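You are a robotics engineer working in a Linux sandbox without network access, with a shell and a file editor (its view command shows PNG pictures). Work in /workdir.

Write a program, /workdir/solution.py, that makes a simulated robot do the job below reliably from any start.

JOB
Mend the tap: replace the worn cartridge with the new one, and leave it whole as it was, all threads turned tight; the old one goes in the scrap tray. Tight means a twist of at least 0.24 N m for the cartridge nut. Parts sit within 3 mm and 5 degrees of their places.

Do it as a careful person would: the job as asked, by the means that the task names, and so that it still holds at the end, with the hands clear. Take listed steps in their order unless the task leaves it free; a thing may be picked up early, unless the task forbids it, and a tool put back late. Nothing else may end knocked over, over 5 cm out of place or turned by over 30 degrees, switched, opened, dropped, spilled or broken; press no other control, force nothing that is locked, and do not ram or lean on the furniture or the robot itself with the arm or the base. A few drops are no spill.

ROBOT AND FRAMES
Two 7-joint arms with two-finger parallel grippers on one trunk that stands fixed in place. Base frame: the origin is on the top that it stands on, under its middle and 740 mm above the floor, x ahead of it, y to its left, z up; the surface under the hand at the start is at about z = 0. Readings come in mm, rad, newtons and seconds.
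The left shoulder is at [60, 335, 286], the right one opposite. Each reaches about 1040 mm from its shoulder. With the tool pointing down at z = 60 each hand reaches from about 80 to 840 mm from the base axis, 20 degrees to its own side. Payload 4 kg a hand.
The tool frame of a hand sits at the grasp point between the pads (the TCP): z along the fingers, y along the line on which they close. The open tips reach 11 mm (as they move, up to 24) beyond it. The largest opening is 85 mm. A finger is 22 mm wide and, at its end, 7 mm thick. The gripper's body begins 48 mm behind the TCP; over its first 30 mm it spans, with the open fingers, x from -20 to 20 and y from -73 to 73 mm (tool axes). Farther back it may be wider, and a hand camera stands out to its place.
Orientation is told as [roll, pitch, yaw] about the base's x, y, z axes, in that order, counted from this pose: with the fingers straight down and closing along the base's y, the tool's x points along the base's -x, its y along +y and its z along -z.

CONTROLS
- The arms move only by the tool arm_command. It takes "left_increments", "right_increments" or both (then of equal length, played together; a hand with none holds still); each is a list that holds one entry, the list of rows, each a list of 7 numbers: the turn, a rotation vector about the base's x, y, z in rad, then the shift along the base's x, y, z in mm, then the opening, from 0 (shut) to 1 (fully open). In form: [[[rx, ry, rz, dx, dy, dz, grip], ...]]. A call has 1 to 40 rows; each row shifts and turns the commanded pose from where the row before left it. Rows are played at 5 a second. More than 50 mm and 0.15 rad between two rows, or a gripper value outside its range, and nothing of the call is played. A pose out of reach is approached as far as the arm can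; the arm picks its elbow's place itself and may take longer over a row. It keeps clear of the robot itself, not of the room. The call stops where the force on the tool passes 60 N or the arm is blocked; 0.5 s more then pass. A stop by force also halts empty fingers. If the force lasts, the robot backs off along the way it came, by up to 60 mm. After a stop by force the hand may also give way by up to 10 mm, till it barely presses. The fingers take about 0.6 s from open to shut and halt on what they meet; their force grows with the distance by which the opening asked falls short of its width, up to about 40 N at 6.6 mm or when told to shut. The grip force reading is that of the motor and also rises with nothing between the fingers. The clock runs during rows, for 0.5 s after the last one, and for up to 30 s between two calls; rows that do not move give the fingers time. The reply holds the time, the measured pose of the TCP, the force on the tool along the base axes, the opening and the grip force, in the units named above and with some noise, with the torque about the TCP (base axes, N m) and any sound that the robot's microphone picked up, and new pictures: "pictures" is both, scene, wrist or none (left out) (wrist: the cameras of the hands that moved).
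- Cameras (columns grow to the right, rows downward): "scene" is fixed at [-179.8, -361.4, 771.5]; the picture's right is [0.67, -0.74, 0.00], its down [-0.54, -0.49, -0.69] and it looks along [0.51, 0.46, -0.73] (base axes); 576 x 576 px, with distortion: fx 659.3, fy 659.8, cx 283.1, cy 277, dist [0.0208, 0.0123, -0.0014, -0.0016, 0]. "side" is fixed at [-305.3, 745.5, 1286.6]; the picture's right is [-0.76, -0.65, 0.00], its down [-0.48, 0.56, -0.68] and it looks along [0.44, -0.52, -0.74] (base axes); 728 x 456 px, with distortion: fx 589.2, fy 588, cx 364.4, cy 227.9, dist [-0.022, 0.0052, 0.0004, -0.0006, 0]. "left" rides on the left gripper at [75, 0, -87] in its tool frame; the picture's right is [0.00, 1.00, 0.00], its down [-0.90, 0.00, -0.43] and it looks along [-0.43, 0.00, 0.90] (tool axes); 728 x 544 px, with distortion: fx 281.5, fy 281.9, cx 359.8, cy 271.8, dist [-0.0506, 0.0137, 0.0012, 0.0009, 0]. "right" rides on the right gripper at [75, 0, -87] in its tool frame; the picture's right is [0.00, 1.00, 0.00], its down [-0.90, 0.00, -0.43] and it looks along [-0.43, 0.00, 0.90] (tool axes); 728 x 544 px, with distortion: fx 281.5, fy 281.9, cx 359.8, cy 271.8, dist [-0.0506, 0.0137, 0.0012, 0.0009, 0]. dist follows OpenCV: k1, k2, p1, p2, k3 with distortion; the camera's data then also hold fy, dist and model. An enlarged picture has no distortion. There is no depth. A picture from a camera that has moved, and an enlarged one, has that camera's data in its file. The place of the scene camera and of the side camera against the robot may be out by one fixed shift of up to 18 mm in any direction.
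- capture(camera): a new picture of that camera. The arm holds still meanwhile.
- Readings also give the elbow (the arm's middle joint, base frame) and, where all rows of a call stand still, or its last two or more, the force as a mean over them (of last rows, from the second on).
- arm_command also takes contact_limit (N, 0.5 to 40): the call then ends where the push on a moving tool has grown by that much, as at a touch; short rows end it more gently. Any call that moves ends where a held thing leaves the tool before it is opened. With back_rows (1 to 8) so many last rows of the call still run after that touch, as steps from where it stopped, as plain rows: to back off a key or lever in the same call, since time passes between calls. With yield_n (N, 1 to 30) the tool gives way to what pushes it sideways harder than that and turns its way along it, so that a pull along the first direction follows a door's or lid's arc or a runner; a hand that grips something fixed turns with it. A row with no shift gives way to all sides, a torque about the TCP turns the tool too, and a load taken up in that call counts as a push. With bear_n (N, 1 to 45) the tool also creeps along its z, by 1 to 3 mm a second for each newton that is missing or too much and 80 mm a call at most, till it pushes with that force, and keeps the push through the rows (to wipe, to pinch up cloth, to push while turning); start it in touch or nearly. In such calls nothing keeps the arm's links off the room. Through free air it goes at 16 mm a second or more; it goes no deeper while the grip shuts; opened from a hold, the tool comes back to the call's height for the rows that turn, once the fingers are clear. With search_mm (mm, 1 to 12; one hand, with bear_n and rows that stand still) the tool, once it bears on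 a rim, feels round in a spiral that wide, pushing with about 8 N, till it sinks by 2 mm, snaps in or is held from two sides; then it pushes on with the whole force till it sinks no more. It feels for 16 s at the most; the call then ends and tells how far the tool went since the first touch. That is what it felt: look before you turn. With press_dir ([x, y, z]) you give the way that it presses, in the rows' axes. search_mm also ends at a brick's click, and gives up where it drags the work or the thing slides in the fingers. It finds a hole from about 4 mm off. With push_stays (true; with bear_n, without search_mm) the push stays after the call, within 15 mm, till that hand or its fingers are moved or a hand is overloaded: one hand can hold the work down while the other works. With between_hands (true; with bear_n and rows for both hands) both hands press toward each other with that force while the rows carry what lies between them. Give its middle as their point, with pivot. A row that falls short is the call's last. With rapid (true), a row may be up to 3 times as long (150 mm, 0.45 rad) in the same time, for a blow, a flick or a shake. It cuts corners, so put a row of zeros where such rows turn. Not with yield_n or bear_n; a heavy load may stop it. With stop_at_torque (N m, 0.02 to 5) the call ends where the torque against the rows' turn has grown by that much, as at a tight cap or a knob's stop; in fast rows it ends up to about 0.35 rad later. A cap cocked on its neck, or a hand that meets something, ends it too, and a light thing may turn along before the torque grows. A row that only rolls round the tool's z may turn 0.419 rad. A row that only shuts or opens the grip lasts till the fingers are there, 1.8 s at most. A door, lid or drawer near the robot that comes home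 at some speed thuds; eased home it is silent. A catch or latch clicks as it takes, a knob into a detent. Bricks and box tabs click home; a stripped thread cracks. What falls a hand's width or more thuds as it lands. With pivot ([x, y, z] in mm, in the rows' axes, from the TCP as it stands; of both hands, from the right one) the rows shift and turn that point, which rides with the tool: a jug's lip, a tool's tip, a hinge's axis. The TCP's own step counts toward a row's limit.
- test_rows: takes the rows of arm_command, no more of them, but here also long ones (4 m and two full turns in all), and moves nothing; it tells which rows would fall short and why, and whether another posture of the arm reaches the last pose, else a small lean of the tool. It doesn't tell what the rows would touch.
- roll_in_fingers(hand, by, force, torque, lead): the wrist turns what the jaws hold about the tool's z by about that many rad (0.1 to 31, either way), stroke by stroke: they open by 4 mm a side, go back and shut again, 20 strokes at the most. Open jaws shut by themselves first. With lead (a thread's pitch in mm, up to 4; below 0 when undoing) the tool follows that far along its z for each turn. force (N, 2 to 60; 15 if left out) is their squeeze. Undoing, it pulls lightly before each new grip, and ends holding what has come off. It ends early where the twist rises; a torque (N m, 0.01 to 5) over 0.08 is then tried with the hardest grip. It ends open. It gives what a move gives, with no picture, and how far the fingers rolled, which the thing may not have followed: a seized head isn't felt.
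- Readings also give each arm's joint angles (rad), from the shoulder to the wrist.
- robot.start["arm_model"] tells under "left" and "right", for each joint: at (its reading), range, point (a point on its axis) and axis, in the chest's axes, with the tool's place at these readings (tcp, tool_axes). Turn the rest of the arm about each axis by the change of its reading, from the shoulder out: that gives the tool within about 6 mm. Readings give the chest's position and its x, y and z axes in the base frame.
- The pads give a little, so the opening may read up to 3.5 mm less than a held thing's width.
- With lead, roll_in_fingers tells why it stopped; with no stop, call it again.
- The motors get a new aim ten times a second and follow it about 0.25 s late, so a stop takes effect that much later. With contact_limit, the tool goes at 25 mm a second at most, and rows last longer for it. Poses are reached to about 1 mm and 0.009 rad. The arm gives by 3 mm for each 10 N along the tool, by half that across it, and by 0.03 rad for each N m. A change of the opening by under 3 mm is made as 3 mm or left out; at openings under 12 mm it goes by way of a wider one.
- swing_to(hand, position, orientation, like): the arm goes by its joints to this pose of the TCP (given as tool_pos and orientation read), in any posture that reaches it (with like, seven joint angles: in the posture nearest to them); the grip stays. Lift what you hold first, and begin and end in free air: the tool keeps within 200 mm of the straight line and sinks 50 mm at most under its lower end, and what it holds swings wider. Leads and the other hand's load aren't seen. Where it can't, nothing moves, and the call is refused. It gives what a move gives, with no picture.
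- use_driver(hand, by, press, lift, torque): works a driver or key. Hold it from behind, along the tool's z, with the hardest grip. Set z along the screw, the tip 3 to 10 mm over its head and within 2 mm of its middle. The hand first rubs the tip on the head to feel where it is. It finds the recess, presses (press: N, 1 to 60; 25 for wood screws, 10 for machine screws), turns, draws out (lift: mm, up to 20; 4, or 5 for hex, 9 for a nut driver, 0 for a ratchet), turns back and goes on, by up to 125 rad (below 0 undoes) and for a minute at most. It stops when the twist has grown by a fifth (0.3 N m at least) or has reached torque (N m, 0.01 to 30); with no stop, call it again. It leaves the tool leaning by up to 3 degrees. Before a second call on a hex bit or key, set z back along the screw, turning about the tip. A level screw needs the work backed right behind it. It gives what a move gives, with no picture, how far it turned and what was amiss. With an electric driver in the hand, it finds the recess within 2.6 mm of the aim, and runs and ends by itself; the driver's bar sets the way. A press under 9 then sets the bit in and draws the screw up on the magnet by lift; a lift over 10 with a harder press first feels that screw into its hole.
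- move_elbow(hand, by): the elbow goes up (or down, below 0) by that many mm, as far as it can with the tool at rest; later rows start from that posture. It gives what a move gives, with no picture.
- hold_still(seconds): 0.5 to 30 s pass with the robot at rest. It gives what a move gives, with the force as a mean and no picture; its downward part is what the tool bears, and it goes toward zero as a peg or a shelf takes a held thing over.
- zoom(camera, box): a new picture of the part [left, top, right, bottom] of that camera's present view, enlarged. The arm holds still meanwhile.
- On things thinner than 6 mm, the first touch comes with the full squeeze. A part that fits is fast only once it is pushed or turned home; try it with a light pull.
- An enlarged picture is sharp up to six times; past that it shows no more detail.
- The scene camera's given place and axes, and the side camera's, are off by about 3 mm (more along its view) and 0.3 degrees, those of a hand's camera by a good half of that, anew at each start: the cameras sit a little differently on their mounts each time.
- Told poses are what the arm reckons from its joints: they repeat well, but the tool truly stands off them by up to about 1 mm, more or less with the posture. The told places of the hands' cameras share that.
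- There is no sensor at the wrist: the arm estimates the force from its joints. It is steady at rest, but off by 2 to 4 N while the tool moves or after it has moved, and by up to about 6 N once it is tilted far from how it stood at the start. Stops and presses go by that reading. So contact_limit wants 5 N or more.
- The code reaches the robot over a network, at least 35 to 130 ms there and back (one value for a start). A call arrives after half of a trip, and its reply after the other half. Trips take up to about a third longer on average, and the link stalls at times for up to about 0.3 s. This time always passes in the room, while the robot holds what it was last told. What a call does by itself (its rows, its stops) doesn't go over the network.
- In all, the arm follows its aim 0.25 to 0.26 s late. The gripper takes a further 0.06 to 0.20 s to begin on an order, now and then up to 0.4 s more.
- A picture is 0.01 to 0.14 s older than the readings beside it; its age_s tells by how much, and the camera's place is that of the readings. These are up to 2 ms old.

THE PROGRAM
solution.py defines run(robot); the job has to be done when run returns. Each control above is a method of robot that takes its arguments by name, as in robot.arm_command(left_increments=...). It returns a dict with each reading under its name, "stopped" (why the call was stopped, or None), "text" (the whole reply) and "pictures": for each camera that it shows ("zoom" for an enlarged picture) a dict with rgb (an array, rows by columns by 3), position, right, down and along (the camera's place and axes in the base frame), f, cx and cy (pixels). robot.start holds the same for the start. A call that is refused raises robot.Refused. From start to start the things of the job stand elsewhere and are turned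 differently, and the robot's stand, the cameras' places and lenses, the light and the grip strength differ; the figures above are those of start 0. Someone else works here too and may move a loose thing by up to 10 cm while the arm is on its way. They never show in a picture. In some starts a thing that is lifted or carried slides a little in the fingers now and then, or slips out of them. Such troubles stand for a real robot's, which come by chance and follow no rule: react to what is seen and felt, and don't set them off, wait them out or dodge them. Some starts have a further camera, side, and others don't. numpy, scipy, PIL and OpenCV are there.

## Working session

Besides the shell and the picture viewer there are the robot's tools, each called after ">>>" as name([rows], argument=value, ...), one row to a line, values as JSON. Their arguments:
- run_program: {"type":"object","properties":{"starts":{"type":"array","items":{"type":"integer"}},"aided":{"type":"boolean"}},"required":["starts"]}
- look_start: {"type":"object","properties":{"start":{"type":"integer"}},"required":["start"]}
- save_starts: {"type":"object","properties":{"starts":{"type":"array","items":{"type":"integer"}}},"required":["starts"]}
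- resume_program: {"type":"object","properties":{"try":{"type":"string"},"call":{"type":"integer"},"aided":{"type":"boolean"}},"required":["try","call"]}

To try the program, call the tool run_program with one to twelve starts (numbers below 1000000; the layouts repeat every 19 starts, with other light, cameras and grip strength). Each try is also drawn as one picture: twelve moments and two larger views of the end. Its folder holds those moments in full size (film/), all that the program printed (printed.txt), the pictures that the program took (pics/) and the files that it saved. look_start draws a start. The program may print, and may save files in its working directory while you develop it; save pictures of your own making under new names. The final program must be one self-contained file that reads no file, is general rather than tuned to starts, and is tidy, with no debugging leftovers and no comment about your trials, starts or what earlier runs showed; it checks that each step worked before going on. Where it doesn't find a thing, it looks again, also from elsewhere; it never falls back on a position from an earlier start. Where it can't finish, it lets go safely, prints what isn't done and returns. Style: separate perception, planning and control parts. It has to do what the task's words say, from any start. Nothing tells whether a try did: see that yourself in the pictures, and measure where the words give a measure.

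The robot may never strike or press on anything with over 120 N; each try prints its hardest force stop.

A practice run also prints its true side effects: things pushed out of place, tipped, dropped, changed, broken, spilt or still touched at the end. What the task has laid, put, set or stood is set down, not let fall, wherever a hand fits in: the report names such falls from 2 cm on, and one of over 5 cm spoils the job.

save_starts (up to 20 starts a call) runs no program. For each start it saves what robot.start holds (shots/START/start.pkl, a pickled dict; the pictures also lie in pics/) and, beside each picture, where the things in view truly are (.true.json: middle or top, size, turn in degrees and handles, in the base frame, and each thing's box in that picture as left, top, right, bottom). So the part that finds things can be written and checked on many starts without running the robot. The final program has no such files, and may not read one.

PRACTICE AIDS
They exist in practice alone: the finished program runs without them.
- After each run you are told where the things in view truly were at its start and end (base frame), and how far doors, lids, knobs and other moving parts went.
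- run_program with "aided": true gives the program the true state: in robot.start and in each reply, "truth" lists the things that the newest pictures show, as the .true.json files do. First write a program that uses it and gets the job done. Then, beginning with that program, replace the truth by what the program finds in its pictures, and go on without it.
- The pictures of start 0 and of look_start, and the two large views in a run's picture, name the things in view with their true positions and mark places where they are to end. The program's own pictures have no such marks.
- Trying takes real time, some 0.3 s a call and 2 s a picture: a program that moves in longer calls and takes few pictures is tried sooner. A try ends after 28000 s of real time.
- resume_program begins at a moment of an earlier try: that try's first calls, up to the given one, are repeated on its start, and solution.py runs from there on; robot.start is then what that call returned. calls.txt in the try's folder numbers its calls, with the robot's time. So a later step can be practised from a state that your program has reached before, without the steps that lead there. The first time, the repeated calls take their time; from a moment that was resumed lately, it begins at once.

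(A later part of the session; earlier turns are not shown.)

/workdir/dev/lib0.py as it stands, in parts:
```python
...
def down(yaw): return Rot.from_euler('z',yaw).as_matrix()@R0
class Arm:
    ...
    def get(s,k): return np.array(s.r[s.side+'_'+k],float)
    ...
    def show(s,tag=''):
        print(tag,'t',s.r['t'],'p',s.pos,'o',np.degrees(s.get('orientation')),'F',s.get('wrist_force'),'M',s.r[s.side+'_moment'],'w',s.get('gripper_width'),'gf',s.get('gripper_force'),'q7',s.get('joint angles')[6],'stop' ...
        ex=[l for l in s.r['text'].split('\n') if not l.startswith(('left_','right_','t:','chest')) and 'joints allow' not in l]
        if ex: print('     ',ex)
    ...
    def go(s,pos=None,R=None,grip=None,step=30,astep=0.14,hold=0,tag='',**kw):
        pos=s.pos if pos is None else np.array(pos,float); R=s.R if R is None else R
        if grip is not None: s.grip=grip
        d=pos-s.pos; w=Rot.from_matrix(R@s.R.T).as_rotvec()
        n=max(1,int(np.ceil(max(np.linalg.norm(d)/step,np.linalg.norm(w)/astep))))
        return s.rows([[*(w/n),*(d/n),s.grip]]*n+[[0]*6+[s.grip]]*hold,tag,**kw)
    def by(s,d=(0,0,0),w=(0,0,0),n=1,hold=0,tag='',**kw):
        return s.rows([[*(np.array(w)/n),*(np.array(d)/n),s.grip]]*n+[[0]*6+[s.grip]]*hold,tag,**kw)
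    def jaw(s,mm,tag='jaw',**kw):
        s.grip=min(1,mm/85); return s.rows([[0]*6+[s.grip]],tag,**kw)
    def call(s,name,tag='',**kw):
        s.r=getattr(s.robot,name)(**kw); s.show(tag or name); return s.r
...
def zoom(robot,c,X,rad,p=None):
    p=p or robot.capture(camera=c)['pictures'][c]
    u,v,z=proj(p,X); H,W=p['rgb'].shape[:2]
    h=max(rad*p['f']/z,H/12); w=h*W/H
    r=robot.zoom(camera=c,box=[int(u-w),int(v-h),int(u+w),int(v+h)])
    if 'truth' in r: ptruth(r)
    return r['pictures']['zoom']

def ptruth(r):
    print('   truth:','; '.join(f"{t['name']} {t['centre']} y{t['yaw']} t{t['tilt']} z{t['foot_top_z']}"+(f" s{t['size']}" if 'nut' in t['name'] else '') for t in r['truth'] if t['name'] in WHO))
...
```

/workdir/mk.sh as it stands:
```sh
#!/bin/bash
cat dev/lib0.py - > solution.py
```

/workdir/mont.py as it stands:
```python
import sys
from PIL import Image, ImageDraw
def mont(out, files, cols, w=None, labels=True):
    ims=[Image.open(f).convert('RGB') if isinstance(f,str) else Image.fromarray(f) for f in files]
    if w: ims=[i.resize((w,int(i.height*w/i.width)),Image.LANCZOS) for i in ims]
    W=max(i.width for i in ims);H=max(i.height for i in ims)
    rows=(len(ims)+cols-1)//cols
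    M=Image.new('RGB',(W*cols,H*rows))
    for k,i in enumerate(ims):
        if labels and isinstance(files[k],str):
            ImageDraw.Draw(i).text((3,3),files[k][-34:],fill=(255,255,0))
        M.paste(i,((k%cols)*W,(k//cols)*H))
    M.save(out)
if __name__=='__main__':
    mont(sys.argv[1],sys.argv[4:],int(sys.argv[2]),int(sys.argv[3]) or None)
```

View /workdir/m.png

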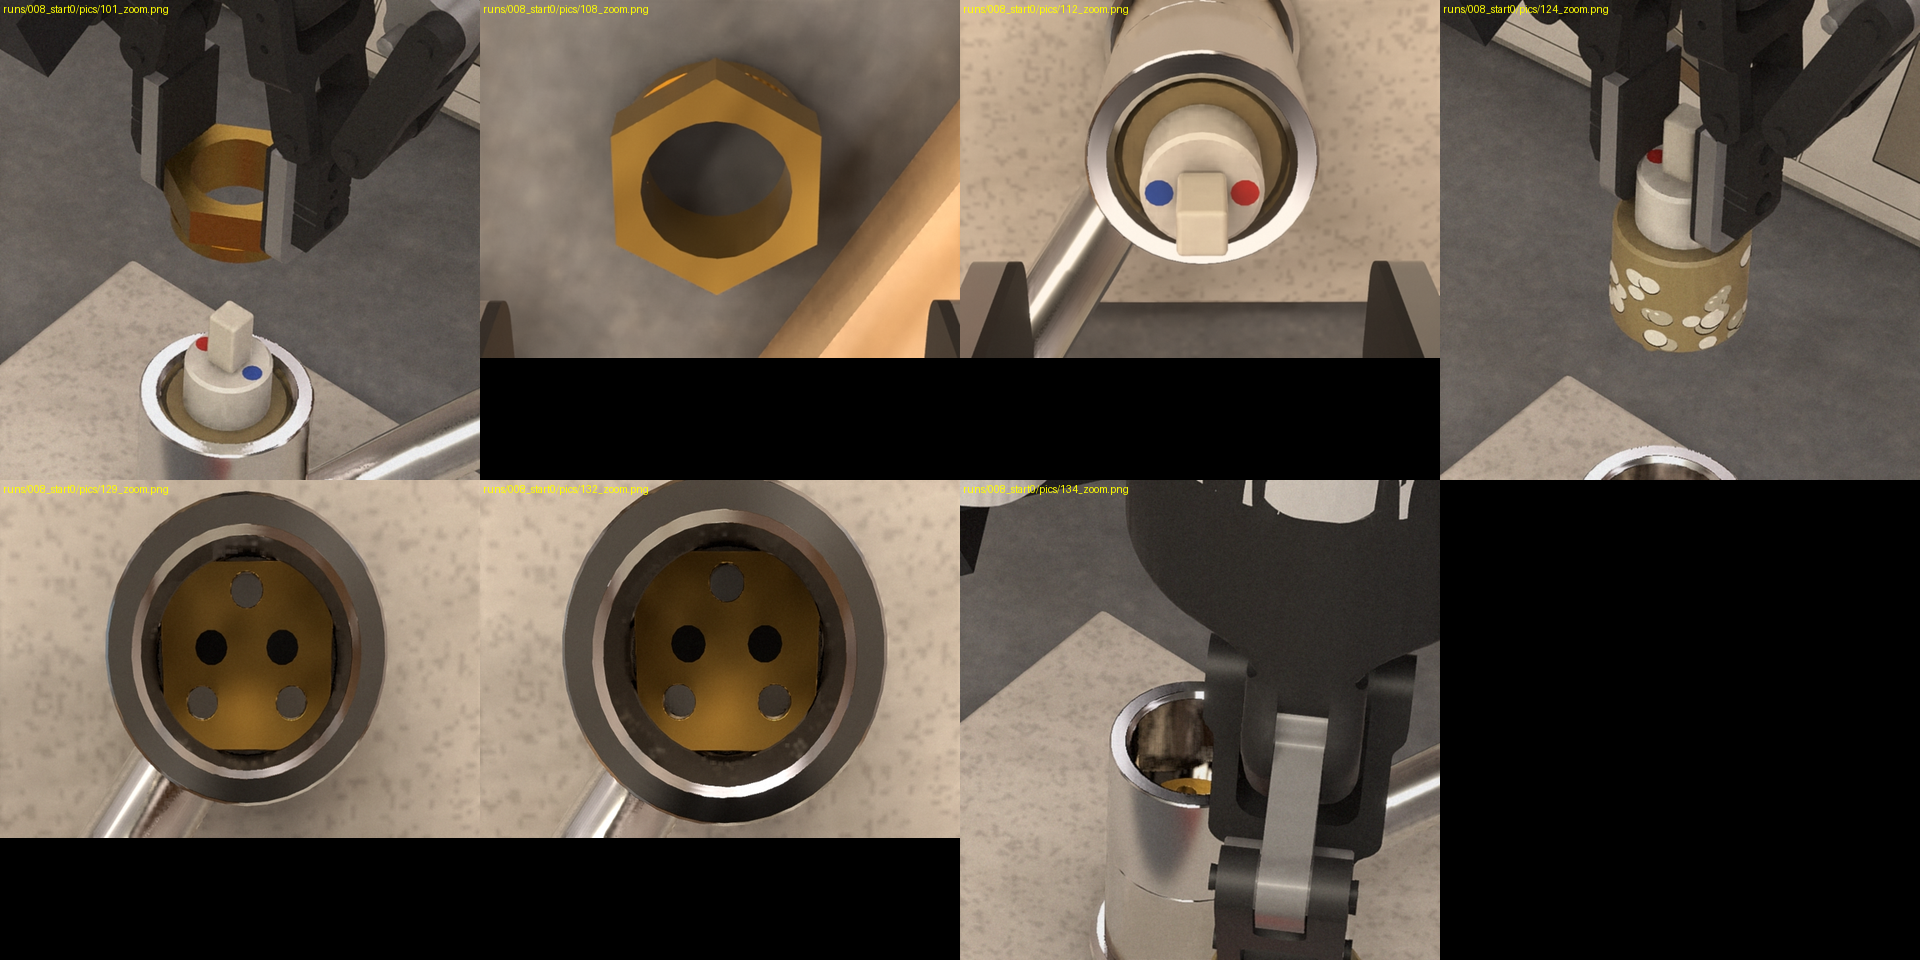

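```bash
cd /workdir; ./mk.sh <<'E'
WHO=['new cartridge','worn cartridge']
def run(robot):
    a=Arm(robot,'right',0); l=Arm(robot,'left')
    l.go([390,20,300]); l.go([350,300,400],down(0))
    a.go([146,-55,200],down(-1.3))
    a.go([146,-55,80])
    a.by([0,0,-20],n=10,contact_limit=5,tag='touch')
    a.jaw(36)
    a.by([0,0,60],n=4)
    zoom(robot,'right',[146,-55,40],60)
    a.by([0,0,120],n=4)
    a.go([424,-115,260],down(np.radians(-40)))
    a.jaw(24)
    a.go([424,-115,130])
    zoom(robot,'right',[424,-115,45],30)
    a.go([424,-115,78],step=10)
    a.jaw(0)
    zoom(robot,'right',[424,-115,55],25)
    a.by([0,0,180],n=9)
    a.go([320,20,258],down(np.radians(90)))
    zoom(robot,'right',[320,20,235],25)
    a.go([320,20,210])
    zoom(robot,'scene',[320,20,150],50)
    for i in range(4):
        a.by([0,0,-12],n=6,contact_limit=6,tag='in')
        ptruth(robot.capture(camera='scene'))
    zoom(robot,'scene',[320,20,140],40)
E
```

```text
(no output)
```

>>> resume_program(try="008_start0", call=107, aided=true)

```text
start 0: the program ran to its end; ended at 328 s after 36 calls; force stops 0; side effects: tp new is still touched; picture: runs/009_start0/film.png
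truly, at the start (base frame, mm): new cartridge middle [424.0, -115.0, 34.0], turned 140.0 degrees; dome cover middle [320.0, 20.0, 134.0], turned -90.0 degrees; tap lever middle [289.0, 20.0, 160.0], turned -90.0 degrees; scrap top [146.0, -55.0, 4.0], turned -48.0 degrees; leaflet middle [658.0, 216.0, 133.0], turned -86.0 degrees
truly, at the end (base frame, mm): new cartridge middle [320.0, 19.0, 122.0], turned -90.0 degrees; cartridge nut middle [330.0, -221.0, 8.0], turned -147.0 degrees; dome cover middle [250.0, -200.0, 9.0], turned -90.0 degrees; tap lever middle [270.0, -300.0, 16.0], turned -90.0 degrees; worn cartridge middle [147.0, -56.0, 38.0], turned -164.0 degrees; scrap top [146.0, -55.0, 4.0], turned -48.0 degrees; scrap tray middle [146.0, -55.0, 15.0], turned -48.0 degrees; leaflet middle [658.0, 216.0, 133.0], turned -86.0 degrees
0 t0 z[4.0, 72.0]
 t 314.1 p [ 423.9 -116.1  258.1] o [ -0.11   0.   -40.11] F [-1.4  1.8 -0.6] M [-0.28, 0.03, -0.04] w 9.1 gf 39.9 q7 1.651 stop None
 t 318.1 p [320.8  20.5 257.9] o [ 0.11 -0.17 89.9 ] F [ 0.2  0.3 -0.8] M [-0.18, 0.08, -0.12] w 9.1 gf 39.6 q7 3.061 stop None
   truth: new cartridge [321.0, 17.0, 204.0] y-90.0 t2 z[169.0, 239.0]; worn cartridge [147.0, -56.0, 38.0] y-164.0 t0 z[4.0, 72.0]
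 t 319.4 p [319.6  20.1 210.3] o [ 0.11 -0.29 89.78] F [ 1.3  1.  -1. ] M [-0.08, 0.37, -0.08] w 9.1 gf 39.7 q7 2.965 stop None
   truth: new cartridge [320.0, 17.0, 157.0] y-90.0 t2 z[122.0, 192.0]; worn cartridge [147.0, -56.0, 38.0] y-164.0 t0 z[4.0, 72.0]
in t 321.3 p [319.2  21.1 205.9] o [ 0.   -0.29 89.9 ] F [-1.2  1.6 -0.8] M [0.03, -0.01, 0.06] w 8.8 gf 39.7 q7 2.96 stop stopped in row 5 (right hand): the force on the tool changed by as much as was asked; the commanded pose now lies on the row's line, as far along as the tool got
      ["stopped in row 5 (right hand): the force on the tool changed by as much as was asked; the commanded pose now lies on the row's line, as far along as the tool got"]
   truth: new cartridge [320.0, 19.0, 152.0] y-90.0 t2 z[117.0, 187.0]; worn cartridge [147.0, -56.0, 38.0] y-164.0 t0 z[4.0, 72.0]
in t 323.2 p [319.8  20.7 193.5] o [ 0.   -0.52 89.78] F [-0.5  1.8 -1.5] M [0.16, 0.29, -0.04] w 8.8 gf 39.9 q7 2.95 stop None
   truth: new cartridge [320.0, 19.0, 140.0] y-90.0 t2 z[105.0, 175.0]; worn cartridge [147.0, -56.0, 38.0] y-164.0 t0 z[4.0, 72.0]
in t 325.1 p [319.9  20.6 182.6] o [-0.11 -0.69 89.9 ] F [-0.4  5.7 -0.1] M [0.02, 0.05, -0.08] w 8.8 gf 40.2 q7 2.937 stop None
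   truth: new cartridge [320.0, 19.0, 129.0] y-90.0 t3 z[94.0, 164.0]; worn cartridge [147.0, -56.0, 38.0] y-164.0 t0 z[4.0, 72.0]
in t 327.2 p [319.9  20.7 175.3] o [-0.11 -0.69 89.9 ] F [-0.2  3.2 -0.3] M [-0.3, 0.19, -0.07] w 8.8 gf 39.4 q7 2.93 stop stopped in row 6 (right hand): the force on the tool changed by as much as was asked; the commanded pose now lies on the row's line, as far along as the tool got
      ["stopped in row 6 (right hand): the force on the tool changed by as much as was asked; the commanded pose now lies on the row's line, as far along as the tool got"]
   truth: new cartridge [320.0, 19.0, 122.0] y-90.0 t3 z[87.0, 157.0]; worn cartridge [147.0, -56.0, 38.0] y-164.0 t0 z[4.0, 72.0]
   truth: new cartridge [320.0, 19.0, 122.0] y-90.0 t3 z[87.0, 157.0]; worn cartridge [147.0, -56.0, 38.0] y-164.0 t0 z[4.0, 72.0]
```

```bash
cd /workdir; head -20 runs/009_start0/printed.txt | cut -c1-150;  tail -1 runs/009_start0/calls.txt; python3 mont.py m.png 3 480 runs/009_start0/pics/*_zoom.png
./mk.sh <<'E'
WHO=['new cartridge','cartridge nut']
def run(robot):
    a=Arm(robot,'right',0); l=Arm(robot,'left')
    a.jaw(24)
    ptruth(robot.capture(camera='scene'))
    a.go([320,20,220])
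    a.go([320,20,220],down(0))
    a.jaw(0)
    a.go([320,20,183])
    a.by([0,0,-8],n=8,contact_limit=8,tag='press')
    ptruth(robot.capture(camera='scene'))
    a.go([320,20,220])
    a.go([330,-221,220],down(np.radians(-57-60)),grip=46/85)
    a.go([330,-221,29],step=15)
    a.jaw(0)
    a.by([0,0,190],n=9)
    a.go([320,20,220],down(0))
    ptruth(robot.capture(camera='scene'))
    a.go([320,20,180])
    a.by([0,0,-30],n=15,contact_limit=6,tag='on')
    zoom(robot,'scene',[320,20,140],40)
    for i in range(3):
        r=a.call('roll_in_fingers',hand='right',by=12.56,force=30,lead=1.0,torque=0.35)
        ptruth(robot.capture(camera='scene'))
        if r['stopped']: break
    zoom(robot,'scene',[320,20,140],40)
E
```

```text
 t 290.2 p [389.1  19.8 299.7] o [-0.63  0.    0.11] F [ 0.  -0.8 -1.9] M [0.36, 0.01, 0.06] w 85.3 gf 0.0 q7 2.58 stop None
 t 293.1 p [349.4 300.4 400.1] o [-0.17  0.   -0.11] F [ 0.7  0.  -2. ] M [-0.13, 0.0, 0.23] w 85.3 gf 0.1 q7 2.957 stop None
 t 294.6 p [145.3 -55.5 200. ] o [  0.11   0.   -74.31] F [-0.3  1.4 -0.2] M [-0.16, 0.0, 0.01] w 23.9 gf 39.6 q7 0.396 stop None
 t 296.1 p [146.8 -54.8  80.8] o [  0.11   0.   -74.31] F [-1.9  1.3 -1. ] M [-0.42, -0.01, 0.04] w 23.9 gf 39.8 q7 0.019 stop None
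touch t 298.4 p [147.1 -54.8  68.5] o [  0.11   0.   -74.31] F [-0.4  1.3 -0.2] M [-0.26, 0.16, -0.05] w 23.9 gf 39.5 q7 -0.019 stop stopped in row 8 
      ["stopped in row 8 (right hand): the force on the tool changed by as much as was asked; the commanded pose now lies on the row's line, as far al
jaw t 299.4 p [147.  -54.7  68.4] o [  0.11   0.   -74.31] F [-0.5  1.5 -0.8] M [-0.24, 0.15, -0.05] w 36.4 gf 0.1 q7 -0.021 stop None
 t 300.8 p [146.7 -55.1 128.1] o [  0.11   0.   -74.31] F [-1.2  2.4 -2.1] M [-0.36, -0.03, -0.13] w 36.4 gf 0.1 q7 0.175 stop None
   truth: new cartridge [424.0, -115.0, 34.0] y140.0 t0 z[0.0, 68.0]; worn cartridge [147.0, -56.0, 38.0] y-164.0 t0 z[4.0, 72.0]
 t 302.4 p [146.1 -55.  248.6] o [  0.23   0.11 -74.31] F [-0.8  0.9  0. ] M [-0.08, -0.02, -0.1] w 36.4 gf 0.0 q7 0.518 stop None
 t 305.1 p [ 425.5 -115.8  258.8] o [ -0.23   0.   -39.99] F [ 0.   1.8 -1.4] M [-0.38, 0.08, 0.05] w 36.4 gf 0.1 q7 1.658 stop None
jaw t 306.1 p [ 424.5 -114.8  259.1] o [ -0.11  -0.11 -39.99] F [-0.6  2.  -1.6] M [-0.35, -0.02, 0.04] w 24.4 gf 0.1 q7 1.655 stop None
 t 308.1 p [ 424.  -114.5  130. ] o [ -0.23  -0.11 -39.99] F [ 0.5  1.1 -0.7] M [0.01, 0.31, -0.06] w 24.4 gf 0.2 q7 1.525 stop None
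   truth: new cartridge [424.0, -115.0, 34.0] y140.0 t0 z[0.0, 68.0]; worn cartridge [147.0, -56.0, 38.0] y-164.0 t0 z[4.0, 72.0]
 t 310.1 p [ 423.8 -121.6   89. ] o [  2.81   0.11 -39.99] F [-11.1 -17.7  34.4] M [1.77, -0.96, 0.13] w 23.7 gf 0.1 q7 1.485 stop None
jaw t 311.4 p [ 425.9 -118.2   87.6] o [  2.41   0.23 -40.22] F [-5.5 -8.4 21.5] M [0.99, -0.53, 0.01] w 9.1 gf 39.7 q7 1.482 stop None
   truth: new cartridge [423.0, -116.0, 34.0] y140.0 t0 z[0.0, 68.0]; worn cartridge [147.0, -56.0, 38.0] y-164.0 t0 z[4.0, 72.0]
 t 314.1 p [ 423.9 -116.1  258.1] o [ -0.11   0.   -40.11] F [-1.4  1.8 -0.6] M [-0.28, 0.03, -0.04] w 9.1 gf 39.9 q7 1.651 stop None
 t 318.1 p [320.8  20.5 257.9] o [ 0.11 -0.17 89.9 ] F [ 0.2  0.3 -0.8] M [-0.18, 0.08, -0.12] w 9.1 gf 39.6 q7 3.061 stop None
   truth: new cartridge [321.0, 17.0, 204.0] y-90.0 t2 z[169.0, 239.0]; worn cartridge [147.0, -56.0, 38.0] y-164.0 t0 z[4.0, 72.0]
143 327.5 s zoom
```

View /workdir/m.png

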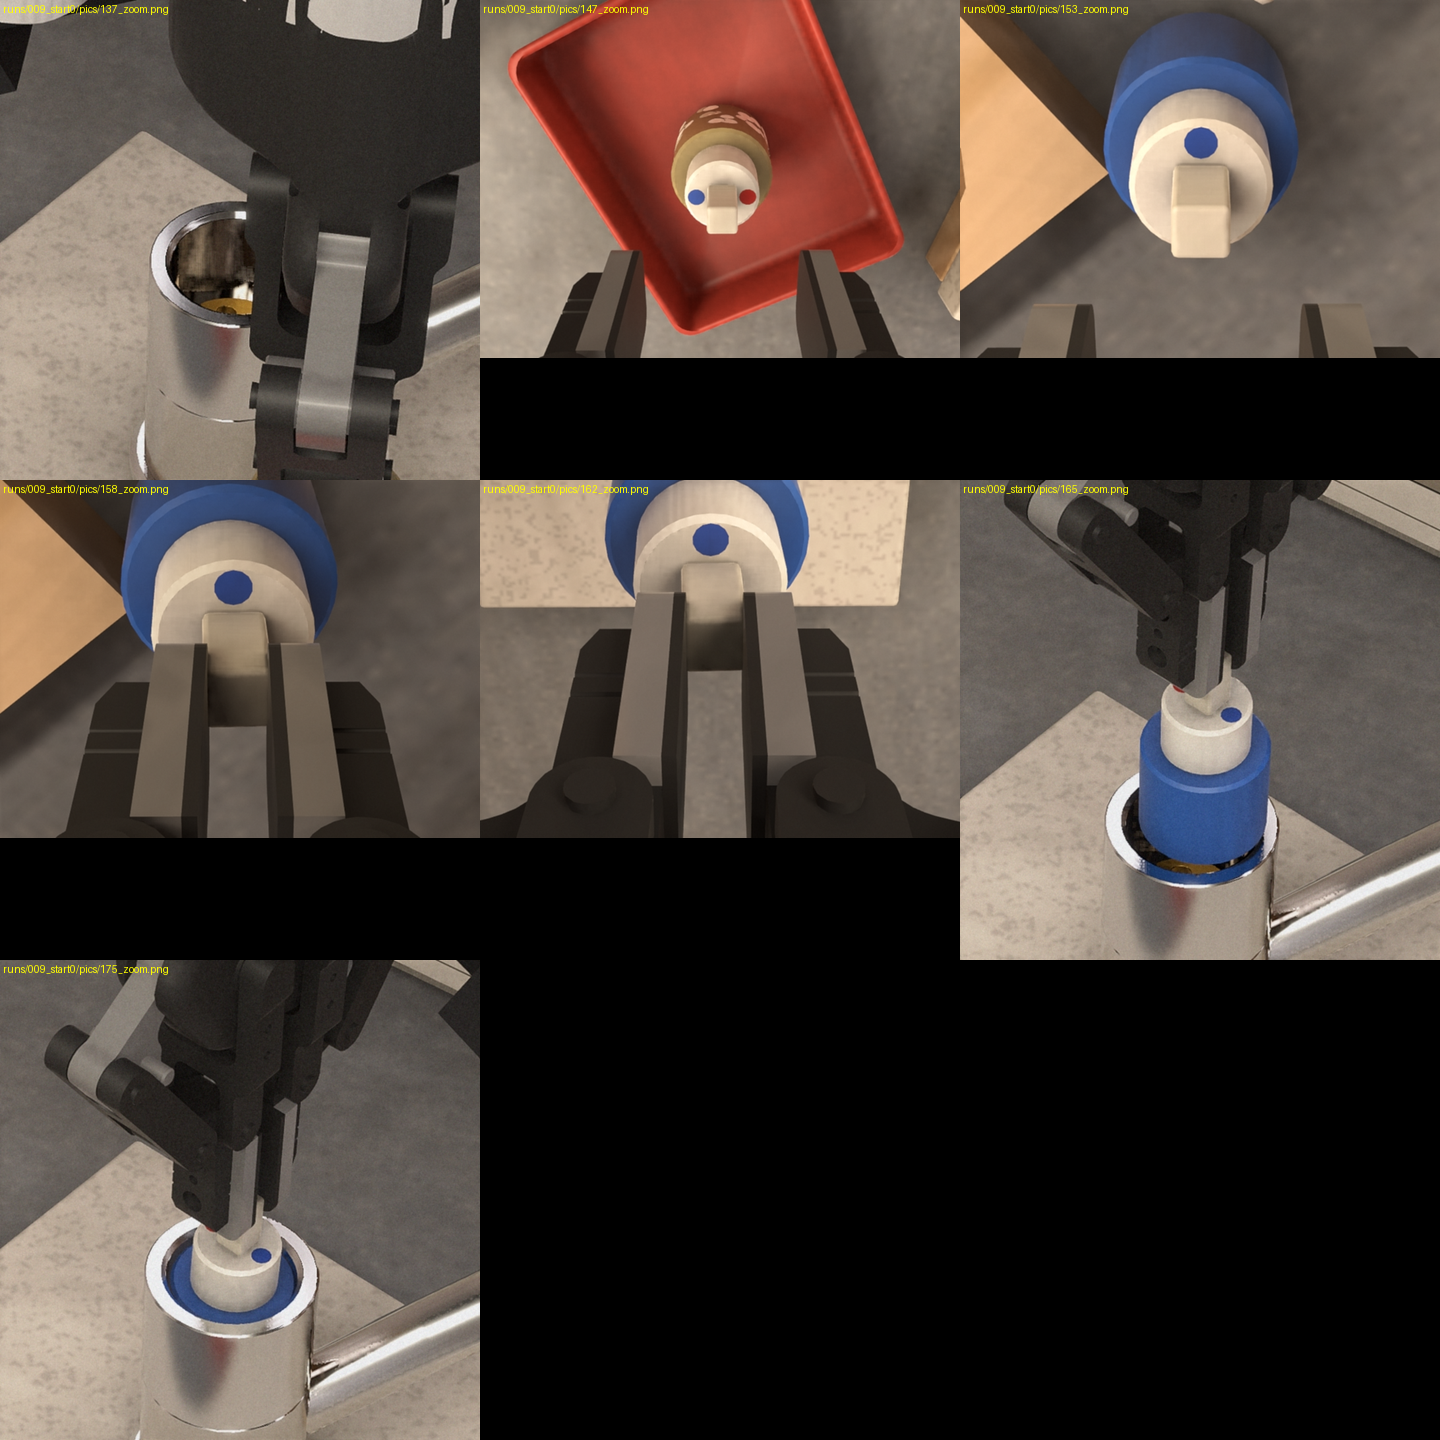

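>>> resume_program(try="009_start0", call=143, aided=true)

```text
start 0: the program ran to its end; ended at 357 s after 23 calls; force stops 1, the hardest at 60 N; side effects: tp new is still touched; picture: runs/010_start0/film.png
truly, at the start (base frame, mm): new cartridge middle [424.0, -115.0, 34.0], turned 140.0 degrees; dome cover middle [320.0, 20.0, 134.0], turned -90.0 degrees; tap lever middle [289.0, 20.0, 160.0], turned -90.0 degrees; scrap top [146.0, -55.0, 4.0], turned -48.0 degrees; leaflet middle [658.0, 216.0, 133.0], turned -86.0 degrees
truly, at the end (base frame, mm): new cartridge middle [320.0, 20.0, 121.0], turned -90.0 degrees; cartridge nut middle [337.0, -223.0, 8.0], turned -147.0 degrees; dome cover middle [250.0, -200.0, 9.0], turned -90.0 degrees; tap lever middle [270.0, -300.0, 16.0], turned -90.0 degrees; worn cartridge middle [147.0, -56.0, 38.0], turned -164.0 degrees; scrap top [146.0, -55.0, 4.0], turned -48.0 degrees; scrap tray middle [146.0, -55.0, 15.0], turned -48.0 degrees; leaflet middle [658.0, 216.0, 133.0], turned -86.0 degrees
.4] M [-0.45, -0.8, -0.07] w 49.9 gf 9.1 q7 0.105 stop None
jaw t 346.2 p [ 331.  -219.7   40.5] o [   0.97    0.29 -116.88] F [-1.5  1.4 -0.5] M [-0.24, 0.11, 0.05] w 23.7 gf 1.5 q7 0.112 stop stopped in row 1 (right hand): the force on the tool passed its limit at 60 N (the readings are from after the stop); the commanded pose is now the measured one
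      ['stops so far: 1, the hardest at 60 N', 'stopped in row 1 (right hand): the force on the tool passed its limit at 60 N (the readings are from after the stop); the commanded pose is now the measured one']
 t 348.6 p [ 331.1 -219.1  230.2] o [   0.97    0.29 -116.88] F [ 0.4  1.9 -0.3] M [-0.21, 0.37, 0.11] w 0.0 gf 31.5 q7 0.627 stop None
      ['stops so far: 1, the hardest at 60 N']
 t 352.2 p [320.7  19.1 219.3] o [-0.11  0.    0.  ] F [-0.7  1.9 -0.8] M [-0.32, 0.07, 0.05] w 0.0 gf 32.3 q7 1.679 stop None
      ['stops so far: 1, the hardest at 60 N']
   truth: new cartridge [320.0, 20.0, 121.0] y-90.0 t0 z[87.0, 155.0]; cartridge nut [337.0, -223.0, 8.0] y-147.0 t0 z[0.0, 17.0] s[35.0, 39.0, 16.0]
 t 353.4 p [319.2  20.1 179.8] o [ 0.    0.11 -0.11] F [-0.9  1.5 -1. ] M [-0.21, 0.03, 0.08] w 0.0 gf 32.4 q7 1.63 stop None
      ['stops so far: 1, the hardest at 60 N']
on t 354.6 p [319.6  20.2 178.8] o [ 0.    0.   -0.11] F [-1.4  1.3  1.1] M [-0.17, 0.01, -0.05] w 0.0 gf 29.5 q7 1.63 stop stopped in row 3 (right hand): the force on the tool changed by as much as was asked; the commanded pose now lies on the row's line, as far along as the tool got
      ['stops so far: 1, the hardest at 60 N', "stopped in row 3 (right hand): the force on the tool changed by as much as was asked; the commanded pose now lies on the row's line, as far along as the tool got"]
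   truth: new cartridge [320.0, 20.0, 121.0] y-90.0 t0 z[87.0, 155.0]; cartridge nut [337.0, -223.0, 8.0] y-147.0 t0 z[0.0, 17.0] s[35.0, 39.0, 16.0]
roll_in_fingers t 357.0 p [319.6  20.1 178.8] o [ 0.    0.   -0.11] F [-1.4  1.3  0.9] M [-0.18, -0.01, -0.05] w 0.0 gf 32.3 q7 1.63 stop the jaws are shut, and hold nothing
      ['stops so far: 1, the hardest at 60 N', 'fingers rolled: 0.0', 'strokes: 0', 'stopped: the jaws are shut, and hold nothing']
   truth: new cartridge [320.0, 20.0, 121.0] y-90.0 t0 z[87.0, 155.0]; cartridge nut [337.0, -223.0, 8.0] y-147.0 t0 z[0.0, 17.0] s[35.0, 39.0, 16.0]
   truth: new cartridge [320.0, 20.0, 121.0] y-90.0 t0 z[87.0, 155.0]; cartridge nut [337.0, -223.0, 8.0] y-147.0 t0 z[0.0, 17.0] s[35.0, 39.0, 16.0]
```

```bash
cd /workdir; sed -i "s/ and 'joints allow' not in l\]/ and 'joints allow' not in l and not l.startswith('stop')]/; s/'stop',s.r\['stopped'\])/'stop',(s.r['stopped'] or '')[:110])/" dev/lib0.py
./mk.sh <<'E'
WHO=['cartridge nut']
def run(robot):
    a=Arm(robot,'right',0); l=Arm(robot,'left')
    a.jaw(24)
    a.go([320,20,220])
    a.go([330,-221,220],down(np.radians(-57)),grip=42/85)
    a.go([330,-221,29],step=15)
    a.jaw(0)
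    a.by([0,0,190],n=9)
    a.go([320,20,220],down(0))
    ptruth(robot.capture(camera='scene'))
    a.go([320,20,180])
    a.by([0,0,-30],n=15,contact_limit=6,tag='on')
    zoom(robot,'scene',[320,20,140],40)
    for i in range(3):
        r=a.call('roll_in_fingers',hand='right',by=12.56,force=30,lead=1.0,torque=0.35)
        ptruth(robot.capture(camera='scene'))
        if r['stopped']: break
    zoom(robot,'scene',[320,20,140],40)
E
```

```text
(no output)
```

>>> resume_program(try="009_start0", call=143, aided=true)

```text
start 0: the program ran to its end; ended at 443 s after 18 calls; force stops 0; side effects: none; picture: runs/011_start0/film.png
truly, at the start (base frame, mm): new cartridge middle [424.0, -115.0, 34.0], turned 140.0 degrees; dome cover middle [320.0, 20.0, 134.0], turned -90.0 degrees; tap lever middle [289.0, 20.0, 160.0], turned -90.0 degrees; scrap top [146.0, -55.0, 4.0], turned -48.0 degrees; leaflet middle [658.0, 216.0, 133.0], turned -86.0 degrees
truly, at the end (base frame, mm): new cartridge middle [320.0, 20.0, 121.0], turned -90.0 degrees; cartridge nut middle [320.0, 20.0, 130.0], turned -108.0 degrees; dome cover middle [250.0, -200.0, 9.0], turned -90.0 degrees; tap lever middle [270.0, -300.0, 16.0], turned -90.0 degrees; worn cartridge middle [147.0, -56.0, 38.0], turned -164.0 degrees; scrap top [146.0, -55.0, 4.0], turned -48.0 degrees; scrap tray middle [146.0, -55.0, 15.0], turned -48.0 degrees; leaflet middle [658.0, 216.0, 133.0], turned -86.0 degrees
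jaw t 328.6 p [320.   19.5 175.2] o [ 0.29 -0.29 89.9 ] F [-0.3  1.7 -0.5] M [-0.14, 0.15, 0.07] w 23.9 gf 0.0 q7 2.936 stop 
 t 329.6 p [320.1  20.4 220.3] o [-0.11 -0.23 90.01] F [ 0.6  0.6 -2.3] M [-0.19, 0.24, 0.04] w 23.9 gf 0.1 q7 2.983 stop 
 t 334.0 p [ 329.7 -221.4  219.6] o [  0.17   0.   -57.41] F [-0.4  1.4  0.3] M [-0.13, 0.2, -0.05] w 42.1 gf 0.0 q7 1.491 stop 
 t 337.2 p [ 327.9 -220.7   28.1] o [  0.     0.11 -57.12] F [-1.9  2.  -2. ] M [-0.21, 0.11, -0.03] w 41.6 gf 0.0 q7 0.826 stop 
jaw t 338.2 p [ 329.6 -220.9   29. ] o [  0.     0.06 -57.01] F [-0.1  2.2  0.4] M [-0.48, 0.06, 0.08] w 34.1 gf 39.6 q7 0.834 stop 
 t 340.7 p [ 329.1 -220.9  218.4] o [  0.     0.06 -56.89] F [-0.6  1.8 -1.8] M [-0.27, 0.09, 0.04] w 34.1 gf 39.8 q7 1.48 stop 
 t 343.2 p [320.   20.4 220.7] o [ 0.4  -0.23 -0.52] F [-0.6  2.9 -1.4] M [-0.36, 0.09, 0.06] w 34.1 gf 39.6 q7 1.628 stop 
   truth: cartridge nut [320.0, 20.0, 200.0] y-91.0 t0 z[192.0, 209.0] s[35.0, 39.0, 16.0]
 t 344.4 p [320.1  19.9 179.5] o [ 0.17 -0.23 -0.4 ] F [-1.4  1.1 -1.3] M [-0.21, -0.09, 0.06] w 34.1 gf 40.2 q7 1.583 stop 
on t 348.2 p [320.1  20.3 154. ] o [ 0.17 -0.11 -0.52] F [-0.9  1.7 -1.3] M [-0.16, 0.16, 0.21] w 34.1 gf 39.6 q7 1.553 stop stopped in row 15 (right hand): the force on the tool changed by as much as was asked; the commanded pose now 
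   truth: cartridge nut [320.0, 20.0, 133.0] y-91.0 t0 z[125.0, 141.0] s[35.0, 39.0, 16.0]
roll_in_fingers t 399.4 p [320.4  20.1 152.3] o [ -0.63   0.   179.62] F [-0.8  1.1  0.3] M [-0.24, 0.04, 0.16] w 51.2 gf 0.2 q7 -0.995 stop 
      ['fingers rolled: 12.566', 'strokes: 5']
   truth: cartridge nut [320.0, 20.0, 131.0] y-90.0 t0 z[123.0, 139.0] s[35.0, 39.0, 16.0]
roll_in_fingers t 443.0 p [320.   20.3 151.5] o [ -0.52   0.   163.18] F [-0.6  1.6  0.1] M [-0.14, 0.16, 0.08] w 51.2 gf 0.0 q7 -0.986 stop the twist at the wrist rose to the torque asked for
      ['fingers rolled: 6.161', 'strokes: 5']
   truth: cartridge nut [320.0, 20.0, 130.0] y-108.0 t0 z[122.0, 138.0] s[35.0, 39.0, 16.0]
   truth: cartridge nut [320.0, 20.0, 130.0] y-108.0 t0 z[122.0, 138.0] s[35.0, 39.0, 16.0]
```

```bash
cd /workdir; ./mk.sh <<'E'
WHO=['cartridge nut']
def run(robot):
    a=Arm(robot,'right',0); l=Arm(robot,'left')
    import io,contextlib
    def st(d):
        with contextlib.redirect_stdout(io.StringIO()):
            a.by(w=[0,0,np.radians(d)],n=2,hold=2,tag='turn')
        ex=[l for l in a.r['text'].split('\n') if 'heard' in l]
        t=[t for t in robot.capture(camera='scene')['truth'] if 'nut' in t['name']][0]
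        print(round(np.degrees(a.get('orientation')[2]),1),a.r['right_moment'][2],a.get('wrist_force')[2],a.get('gripper_width'),t['yaw'],ex,a.r['stopped'] or '')
    for i in range(5): st(5)
    for i in range(34): st(-5)
E
```

```text
(no output)
```

>>> resume_program(try="006_start0", call=55, aided=true)

```text
start 0: the program ran to its end; ended at 130 s after 78 calls; force stops 0; side effects: tp nut is still touched; picture: runs/012_start0/film.png
truly, at the start (base frame, mm): new cartridge middle [424.0, -115.0, 34.0], turned 140.0 degrees; dome cover middle [320.0, 20.0, 134.0], turned -90.0 degrees; tap lever middle [289.0, 20.0, 160.0], turned -90.0 degrees; scrap top [146.0, -55.0, 4.0], turned -48.0 degrees; leaflet middle [658.0, 216.0, 133.0], turned -86.0 degrees
truly, at the end (base frame, mm): new cartridge middle [424.0, -115.0, 34.0], turned 140.0 degrees; cartridge nut middle [320.0, 20.0, 130.0], turned -122.0 degrees; dome cover middle [250.0, -200.0, 9.0], turned -90.0 degrees; tap lever middle [270.0, -300.0, 16.0], turned -90.0 degrees; worn cartridge middle [320.0, 20.0, 121.0], turned -90.0 degrees; scrap top [146.0, -55.0, 4.0], turned -48.0 degrees; scrap tray middle [146.0, -55.0, 15.0], turned -48.0 degrees; leaflet middle [658.0, 216.0, 133.0], turned -86.0 degrees
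4.8 0.1 0.8 34.1 -85.0 [] 
9.9 -0.1 -0.3 34.1 -80.0 [] 
15.0 -0.05 -0.7 34.1 -75.0 [] 
20.0 0.13 1.2 34.1 -70.0 [] 
24.9 -0.03 0.3 34.1 -65.0 [] 
20.2 0.02 -1.6 34.1 -70.0 [] 
14.9 -0.05 -0.7 34.1 -75.0 [] 
10.0 0.15 -2.6 34.1 -80.0 [] 
5.1 -0.11 1.0 34.1 -85.0 [] 
0.1 0.26 -0.5 34.1 -90.0 [] 
-4.7 0.33 -1.7 34.1 -95.0 [] 
-9.7 0.0 0.6 34.1 -99.0 [] 
-14.4 0.65 0.7 34.1 -104.0 [] 
-19.1 0.17 -0.5 34.3 -108.0 [] 
-23.9 0.51 -0.8 34.3 -113.0 [] 
-28.5 0.54 -0.1 34.3 -117.0 [] 
-33.5 0.9 0.6 35.9 -117.0 [] 
-38.8 0.55 -1.0 37.2 -117.0 [] 
-44.2 0.66 -0.2 38.0 -118.0 [] 
-48.9 0.69 -0.4 38.7 -118.0 [] 
-54.4 0.43 -0.6 39.3 -118.0 [] 
-59.4 0.3 -0.7 39.3 -118.0 [] 
-64.9 -0.22 -0.7 38.7 -118.0 [] 
-70.0 0.2 -1.3 38.5 -118.0 [] 
-75.5 -0.2 -0.7 37.2 -118.0 [] 
-80.5 -0.47 0.1 35.9 -118.0 [] 
-85.8 -0.36 0.5 34.3 -118.0 [] 
-88.5 1.03 -0.3 34.1 -118.0 [] 
-93.7 1.17 -0.3 34.8 -121.0 [] 
-98.8 1.0 -1.2 36.4 -121.0 [] 
-103.8 0.76 -0.6 37.2 -121.0 [] 
-108.8 0.9 -0.7 38.5 -122.0 [] 
-114.2 0.43 -2.6 38.7 -122.0 [] 
-119.3 0.7 0.6 39.3 -122.0 [] 
-124.7 0.32 -0.1 39.3 -122.0 [] 
-129.7 -0.09 -0.2 38.7 -122.0 [] 
-135.4 0.02 -1.4 38.0 -122.0 [] 
-140.1 -0.4 -0.8 37.2 -122.0 [] 
-145.4 -0.19 -0.8 35.9 -122.0 []
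```

```bash
cd /workdir; tail -1 runs/011_start0/calls.txt; ./mk.sh <<'E'
WHO=['dome cover','tap lever']
def run(robot):
    a=Arm(robot,'right',51/85); l=Arm(robot,'left')
    a.by([0,0,70],n=4)
    a.by(w=[0,0,np.radians(197)],n=26)
    a.go([250,-200,220],down(0),grip=60/85)
    a.go([250,-200,22],step=15)
    a.jaw(0)
    a.by([0,0,200],n=9)
    a.go([320,20,220],down(0))
    a.go([320,20,156])
    ptruth(robot.capture(camera='scene'))
    for i in range(7):
        a.by([0,0,-2],n=2,hold=1,tag='on')
    zoom(robot,'scene',[320,20,140],40)
    a.by([0,0,3],n=2,hold=1,tag='off')
    a.jaw(60)
    a.by([0,0,100],n=4)
    a.go([301,-300,240],down(0),grip=60/85)
    a.go([301,-300,22],step=15)
    a.jaw(0)
    a.by([0,0,200],n=9)
    a.go([320,20,220],down(0))
    a.go([320,20,180])
    ptruth(robot.capture(camera='scene'))
    for i in range(11):
        a.by([0,0,-2],n=2,hold=1,tag='on')
    zoom(robot,'scene',[320,20,140],40)
    a.by([0,0,5],n=2,hold=1,tag='off')
    a.jaw(60)
    a.by([0,0,100],n=4)
E
```

```text
161 443.4 s zoom
```

>>> resume_program(try="011_start0", call=161, aided=true)

```text
start 0: the program ran to its end; ended at 511 s after 44 calls; force stops 0; side effects: none; picture: runs/013_start0/film.png
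truly, at the start (base frame, mm): new cartridge middle [424.0, -115.0, 34.0], turned 140.0 degrees; dome cover middle [320.0, 20.0, 134.0], turned -90.0 degrees; tap lever middle [289.0, 20.0, 160.0], turned -90.0 degrees; scrap top [146.0, -55.0, 4.0], turned -48.0 degrees; leaflet middle [658.0, 216.0, 133.0], turned -86.0 degrees
truly, at the end (base frame, mm): new cartridge middle [320.0, 20.0, 121.0], turned -90.0 degrees; cartridge nut middle [320.0, 20.0, 130.0], turned -108.0 degrees; dome cover middle [320.0, 20.0, 136.0], turned -84.0 degrees; tap lever middle [289.0, 16.0, 161.0], turned -84.0 degrees; worn cartridge middle [147.0, -56.0, 38.0], turned -164.0 degrees; scrap top [146.0, -55.0, 4.0], turned -48.0 degrees; scrap tray middle [146.0, -55.0, 15.0], turned -48.0 degrees; leaflet middle [658.0, 216.0, 133.0], turned -86.0 degrees
[-1.   1.   0.3] M [-0.2, 0.17, 0.03] w 44.7 gf 39.6 q7 1.438 stop 
 t 488.2 p [ 301.3 -299.6  222. ] o [ 0.    0.17 -0.17] F [-0.9  2.6 -2.7] M [-0.58, 0.14, 0.1] w 44.7 gf 39.1 q7 1.963 stop 
 t 491.2 p [320.3  21.4 219.1] o [ 0.   -0.11 -0.23] F [-2.   1.7 -1.2] M [-0.1, -0.16, -0.05] w 44.7 gf 38.9 q7 1.548 stop 
 t 492.2 p [319.9  19.5 180.1] o [ 0.   -0.11 -0.23] F [-0.4  2.1 -2.1] M [-0.33, 0.05, -0.12] w 44.7 gf 38.6 q7 1.496 stop 
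   truth: dome cover [320.0, 20.0, 136.0] y-84.0 t0 z[126.0, 145.0]; tap lever [288.0, 16.0, 171.0] y-83.0 t6 z[148.0, 193.0]
on t 493.5 p [320.4  19.5 178.5] o [ 0.   -0.11 -0.23] F [-1.9  1.1 -1.3] M [-0.14, -0.01, 0.03] w 44.7 gf 38.3 q7 1.494 stop 
on t 494.8 p [319.6  19.5 176.7] o [ 0.11 -0.11 -0.23] F [-0.8  3.9 -1.8] M [-0.43, 0.15, 0.13] w 44.7 gf 38.3 q7 1.491 stop 
on t 496.0 p [319.5  19.8 174.2] o [ 0.11 -0.11 -0.23] F [-0.7  4.6 -0.4] M [-0.34, 0.06, 0.07] w 44.7 gf 38.3 q7 1.489 stop 
on t 497.2 p [319.8  19.8 173.3] o [ 0.11  0.   -0.23] F [-1.5  4.9  0.5] M [-0.27, 0.15, 0.05] w 44.7 gf 38.7 q7 1.489 stop 
on t 498.4 p [320.1  20.  171.8] o [ 0.   -0.11 -0.23] F [-0.3  3.6  2. ] M [-0.34, 0.23, 0.03] w 44.7 gf 38.2 q7 1.485 stop 
on t 499.6 p [319.8  20.  170.5] o [ 0.   -0.11 -0.34] F [-0.3  3.1  3.9] M [-0.33, 0.33, 0.05] w 44.7 gf 38.9 q7 1.484 stop 
on t 500.8 p [320.2  20.  169.4] o [ 0.    0.   -0.34] F [-0.3  2.3  5.4] M [-0.21, 0.46, 0.0] w 44.7 gf 38.9 q7 1.484 stop 
on t 502.0 p [320.2  19.9 169. ] o [ 0.17  0.   -0.29] F [-0.1  4.   7.6] M [-0.21, 0.49, 0.01] w 44.7 gf 38.5 q7 1.484 stop 
on t 503.2 p [320.   20.3 167.4] o [ 0.17 -0.11 -0.29] F [0.4 1.5 9.9] M [-0.11, 0.38, -0.09] w 44.5 gf 39.0 q7 1.48 stop 
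on t 504.4 p [320.1  20.3 167.3] o [ 0.17 -0.11 -0.29] F [ 0.   0.7 12.6] M [-0.13, 0.36, -0.08] w 44.5 gf 38.5 q7 1.48 stop 
on t 505.6 p [319.9  20.  166.5] o [ 0.17 -0.23 -0.4 ] F [-0.9 -0.5 16.3] M [-0.04, 0.27, -0.15] w 44.5 gf 38.2 q7 1.477 stop 
      ['heard: snap']
   truth: dome cover [319.0, 20.0, 135.0] y-83.0 t0 z[126.0, 145.0]; tap lever [289.0, 16.0, 160.0] y-83.0 t0 z[144.0, 176.0]
off t 507.1 p [319.9  20.  166.5] o [ 0.06 -0.23 -0.4 ] F [-0.1  2.2  7.5] M [-0.05, 0.18, -0.14] w 44.5 gf 37.9 q7 1.477 stop 
jaw t 509.1 p [319.9  20.  166.4] o [ 0.06 -0.23 -0.4 ] F [-0.4  1.8  0.4] M [-0.05, 0.17, -0.04] w 60.3 gf 0.1 q7 1.477 stop 
      ['heard: pop']
 t 510.5 p [320.3  19.1 263.6] o [ 0.17 -0.17  0.11] F [-0.1  1.2 -0.2] M [-0.15, 0.23, 0.1] w 60.3 gf 0.0 q7 1.602 stop
```

```bash
cd /workdir; head -24 runs/013_start0/printed.txt | cut -c1-170; python3 mont.py m.png 2 480 runs/013_start0/pics/*_zoom.png
```

```text
 t 444.8 p [320.5  20.2 222. ] o [ -0.63   0.   163.24] F [-0.8  1.7 -1. ] M [-0.25, 0.02, 0.17] w 51.2 gf 0.1 q7 -1.04 stop 
 t 450.6 p [319.8  20.3 221.6] o [-0.69 -0.11  0.23] F [ 0.   2.5 -1.1] M [-0.29, 0.2, 0.09] w 51.2 gf 0.2 q7 2.066 stop 
 t 452.8 p [ 250.7 -199.8  220.1] o [ 0.4   0.11 -0.11] F [ 1.1 -0.3 -0.5] M [-0.04, 0.43, -0.02] w 60.1 gf 0.1 q7 2.592 stop 
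 t 457.6 p [ 251.  -198.8   21. ] o [ 0.    0.23 -0.11] F [-1.   1.5 -0.7] M [-0.21, -0.09, 0.0] w 60.1 gf 0.0 q7 0.958 stop 
jaw t 459.3 p [ 250.7 -199.6   21.4] o [ 0.11  0.23 -0.17] F [-1.9  2.1 -1.5] M [-0.16, -0.19, -0.01] w 48.1 gf 39.3 q7 0.956 stop 
 t 461.7 p [ 250.  -199.6  220.9] o [ 0.11  0.29 -0.17] F [-0.4  1.9  0.2] M [-0.41, 0.16, 0.09] w 47.6 gf 38.3 q7 1.653 stop 
 t 463.9 p [320.7  19.8 219.1] o [-0.23 -0.11 -0.29] F [-1.3  1.9 -0.6] M [-0.34, 0.1, 0.09] w 47.6 gf 38.7 q7 1.539 stop 
 t 465.1 p [320.2  19.7 156.9] o [-0.11 -0.17 -0.17] F [-0.2  2.2  0.6] M [0.04, 0.26, 0.2] w 47.6 gf 38.8 q7 1.459 stop 
   truth: dome cover [319.0, 19.0, 146.0] y-85.0 t0 z[136.0, 155.0]; tap lever [270.0, -300.0, 16.0] y-90.0 t0 z[0.0, 32.0]
on t 466.4 p [320.4  19.5 155.2] o [-0.11 -0.17 -0.29] F [ 0.5  3.1 -0.5] M [-0.22, 0.27, 0.1] w 47.6 gf 38.5 q7 1.457 stop 
on t 467.7 p [320.5  19.5 152.8] o [-0.11 -0.17 -0.29] F [-0.6  2.  -0.8] M [-0.13, 0.18, 0.03] w 47.6 gf 38.6 q7 1.454 stop 
on t 468.9 p [320.7  19.4 150.8] o [-0.11 -0.17 -0.29] F [-0.3  2.  -1.5] M [-0.25, 0.14, 0.03] w 47.6 gf 38.6 q7 1.452 stop 
on t 470.1 p [320.7  19.7 149.6] o [-0.11 -0.17 -0.29] F [-0.3  1.6 -1.2] M [-0.22, 0.15, 0.07] w 47.6 gf 38.7 q7 1.45 stop 
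on t 471.3 p [320.6  20.  147. ] o [-0.11 -0.17 -0.29] F [-0.9  2.5  0.2] M [-0.34, 0.0, -0.01] w 47.6 gf 38.9 q7 1.447 stop 
on t 472.5 p [320.7  20.1 146.7] o [-0.11 -0.17 -0.29] F [-1.2  1.3  5.7] M [-0.37, 0.12, -0.04] w 47.6 gf 38.9 q7 1.449 stop 
on t 473.7 p [320.5  20.2 146.7] o [ 0.   -0.17 -0.29] F [-0.2  1.9  7.7] M [-0.38, 0.11, -0.04] w 47.6 gf 38.8 q7 1.447 stop 
   truth: dome cover [320.0, 20.0, 135.0] y-85.0 t0 z[126.0, 145.0]; tap lever [270.0, -300.0, 16.0] y-90.0 t0 z[0.0, 32.0]
off t 475.1 p [320.5  20.3 146.7] o [-0.06 -0.17 -0.29] F [-1.1  1.7  4. ] M [-0.37, 0.09, -0.04] w 47.6 gf 38.6 q7 1.449 stop 
jaw t 476.2 p [320.4  20.1 145.4] o [-0.11 -0.11  0.23] F [-0.6  2.2 -0.1] M [-0.29, 0.14, 0.0] w 60.3 gf 0.0 q7 1.454 stop 
 t 477.6 p [320.2  19.2 246.6] o [ 0.   -0.23  0.23] F [ 0.1  1.  -1.3] M [-0.2, 0.25, -0.13] w 60.3 gf 0.1 q7 1.566 stop 
 t 480.5 p [ 301.7 -299.9  239.7] o [-0.11 -0.11 -0.23] F [-1.1  1.9  0.2] M [-0.33, 0.08, -0.07] w 60.3 gf 0.0 q7 1.957 stop 
 t 484.1 p [ 301.4 -298.8   21.7] o [-0.23  0.   -0.23] F [-0.5  1.8  0.2] M [-0.29, 0.23, 0.1] w 60.3 gf 0.1 q7 1.431 stop 
jaw t 485.8 p [ 301.6 -299.1   22. ] o [ 0.    0.11 -0.17] F [-1.   1.   0.3] M [-0.2, 0.17, 0.03] w 44.7 gf 39.6 q7 1.438 stop 
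 t 488.2 p [ 301.3 -299.6  222. ] o [ 0.    0.17 -0.17] F [-0.9  2.6 -2.7] M [-0.58, 0.14, 0.1] w 44.7 gf 39.1 q7 1.963 stop 
```

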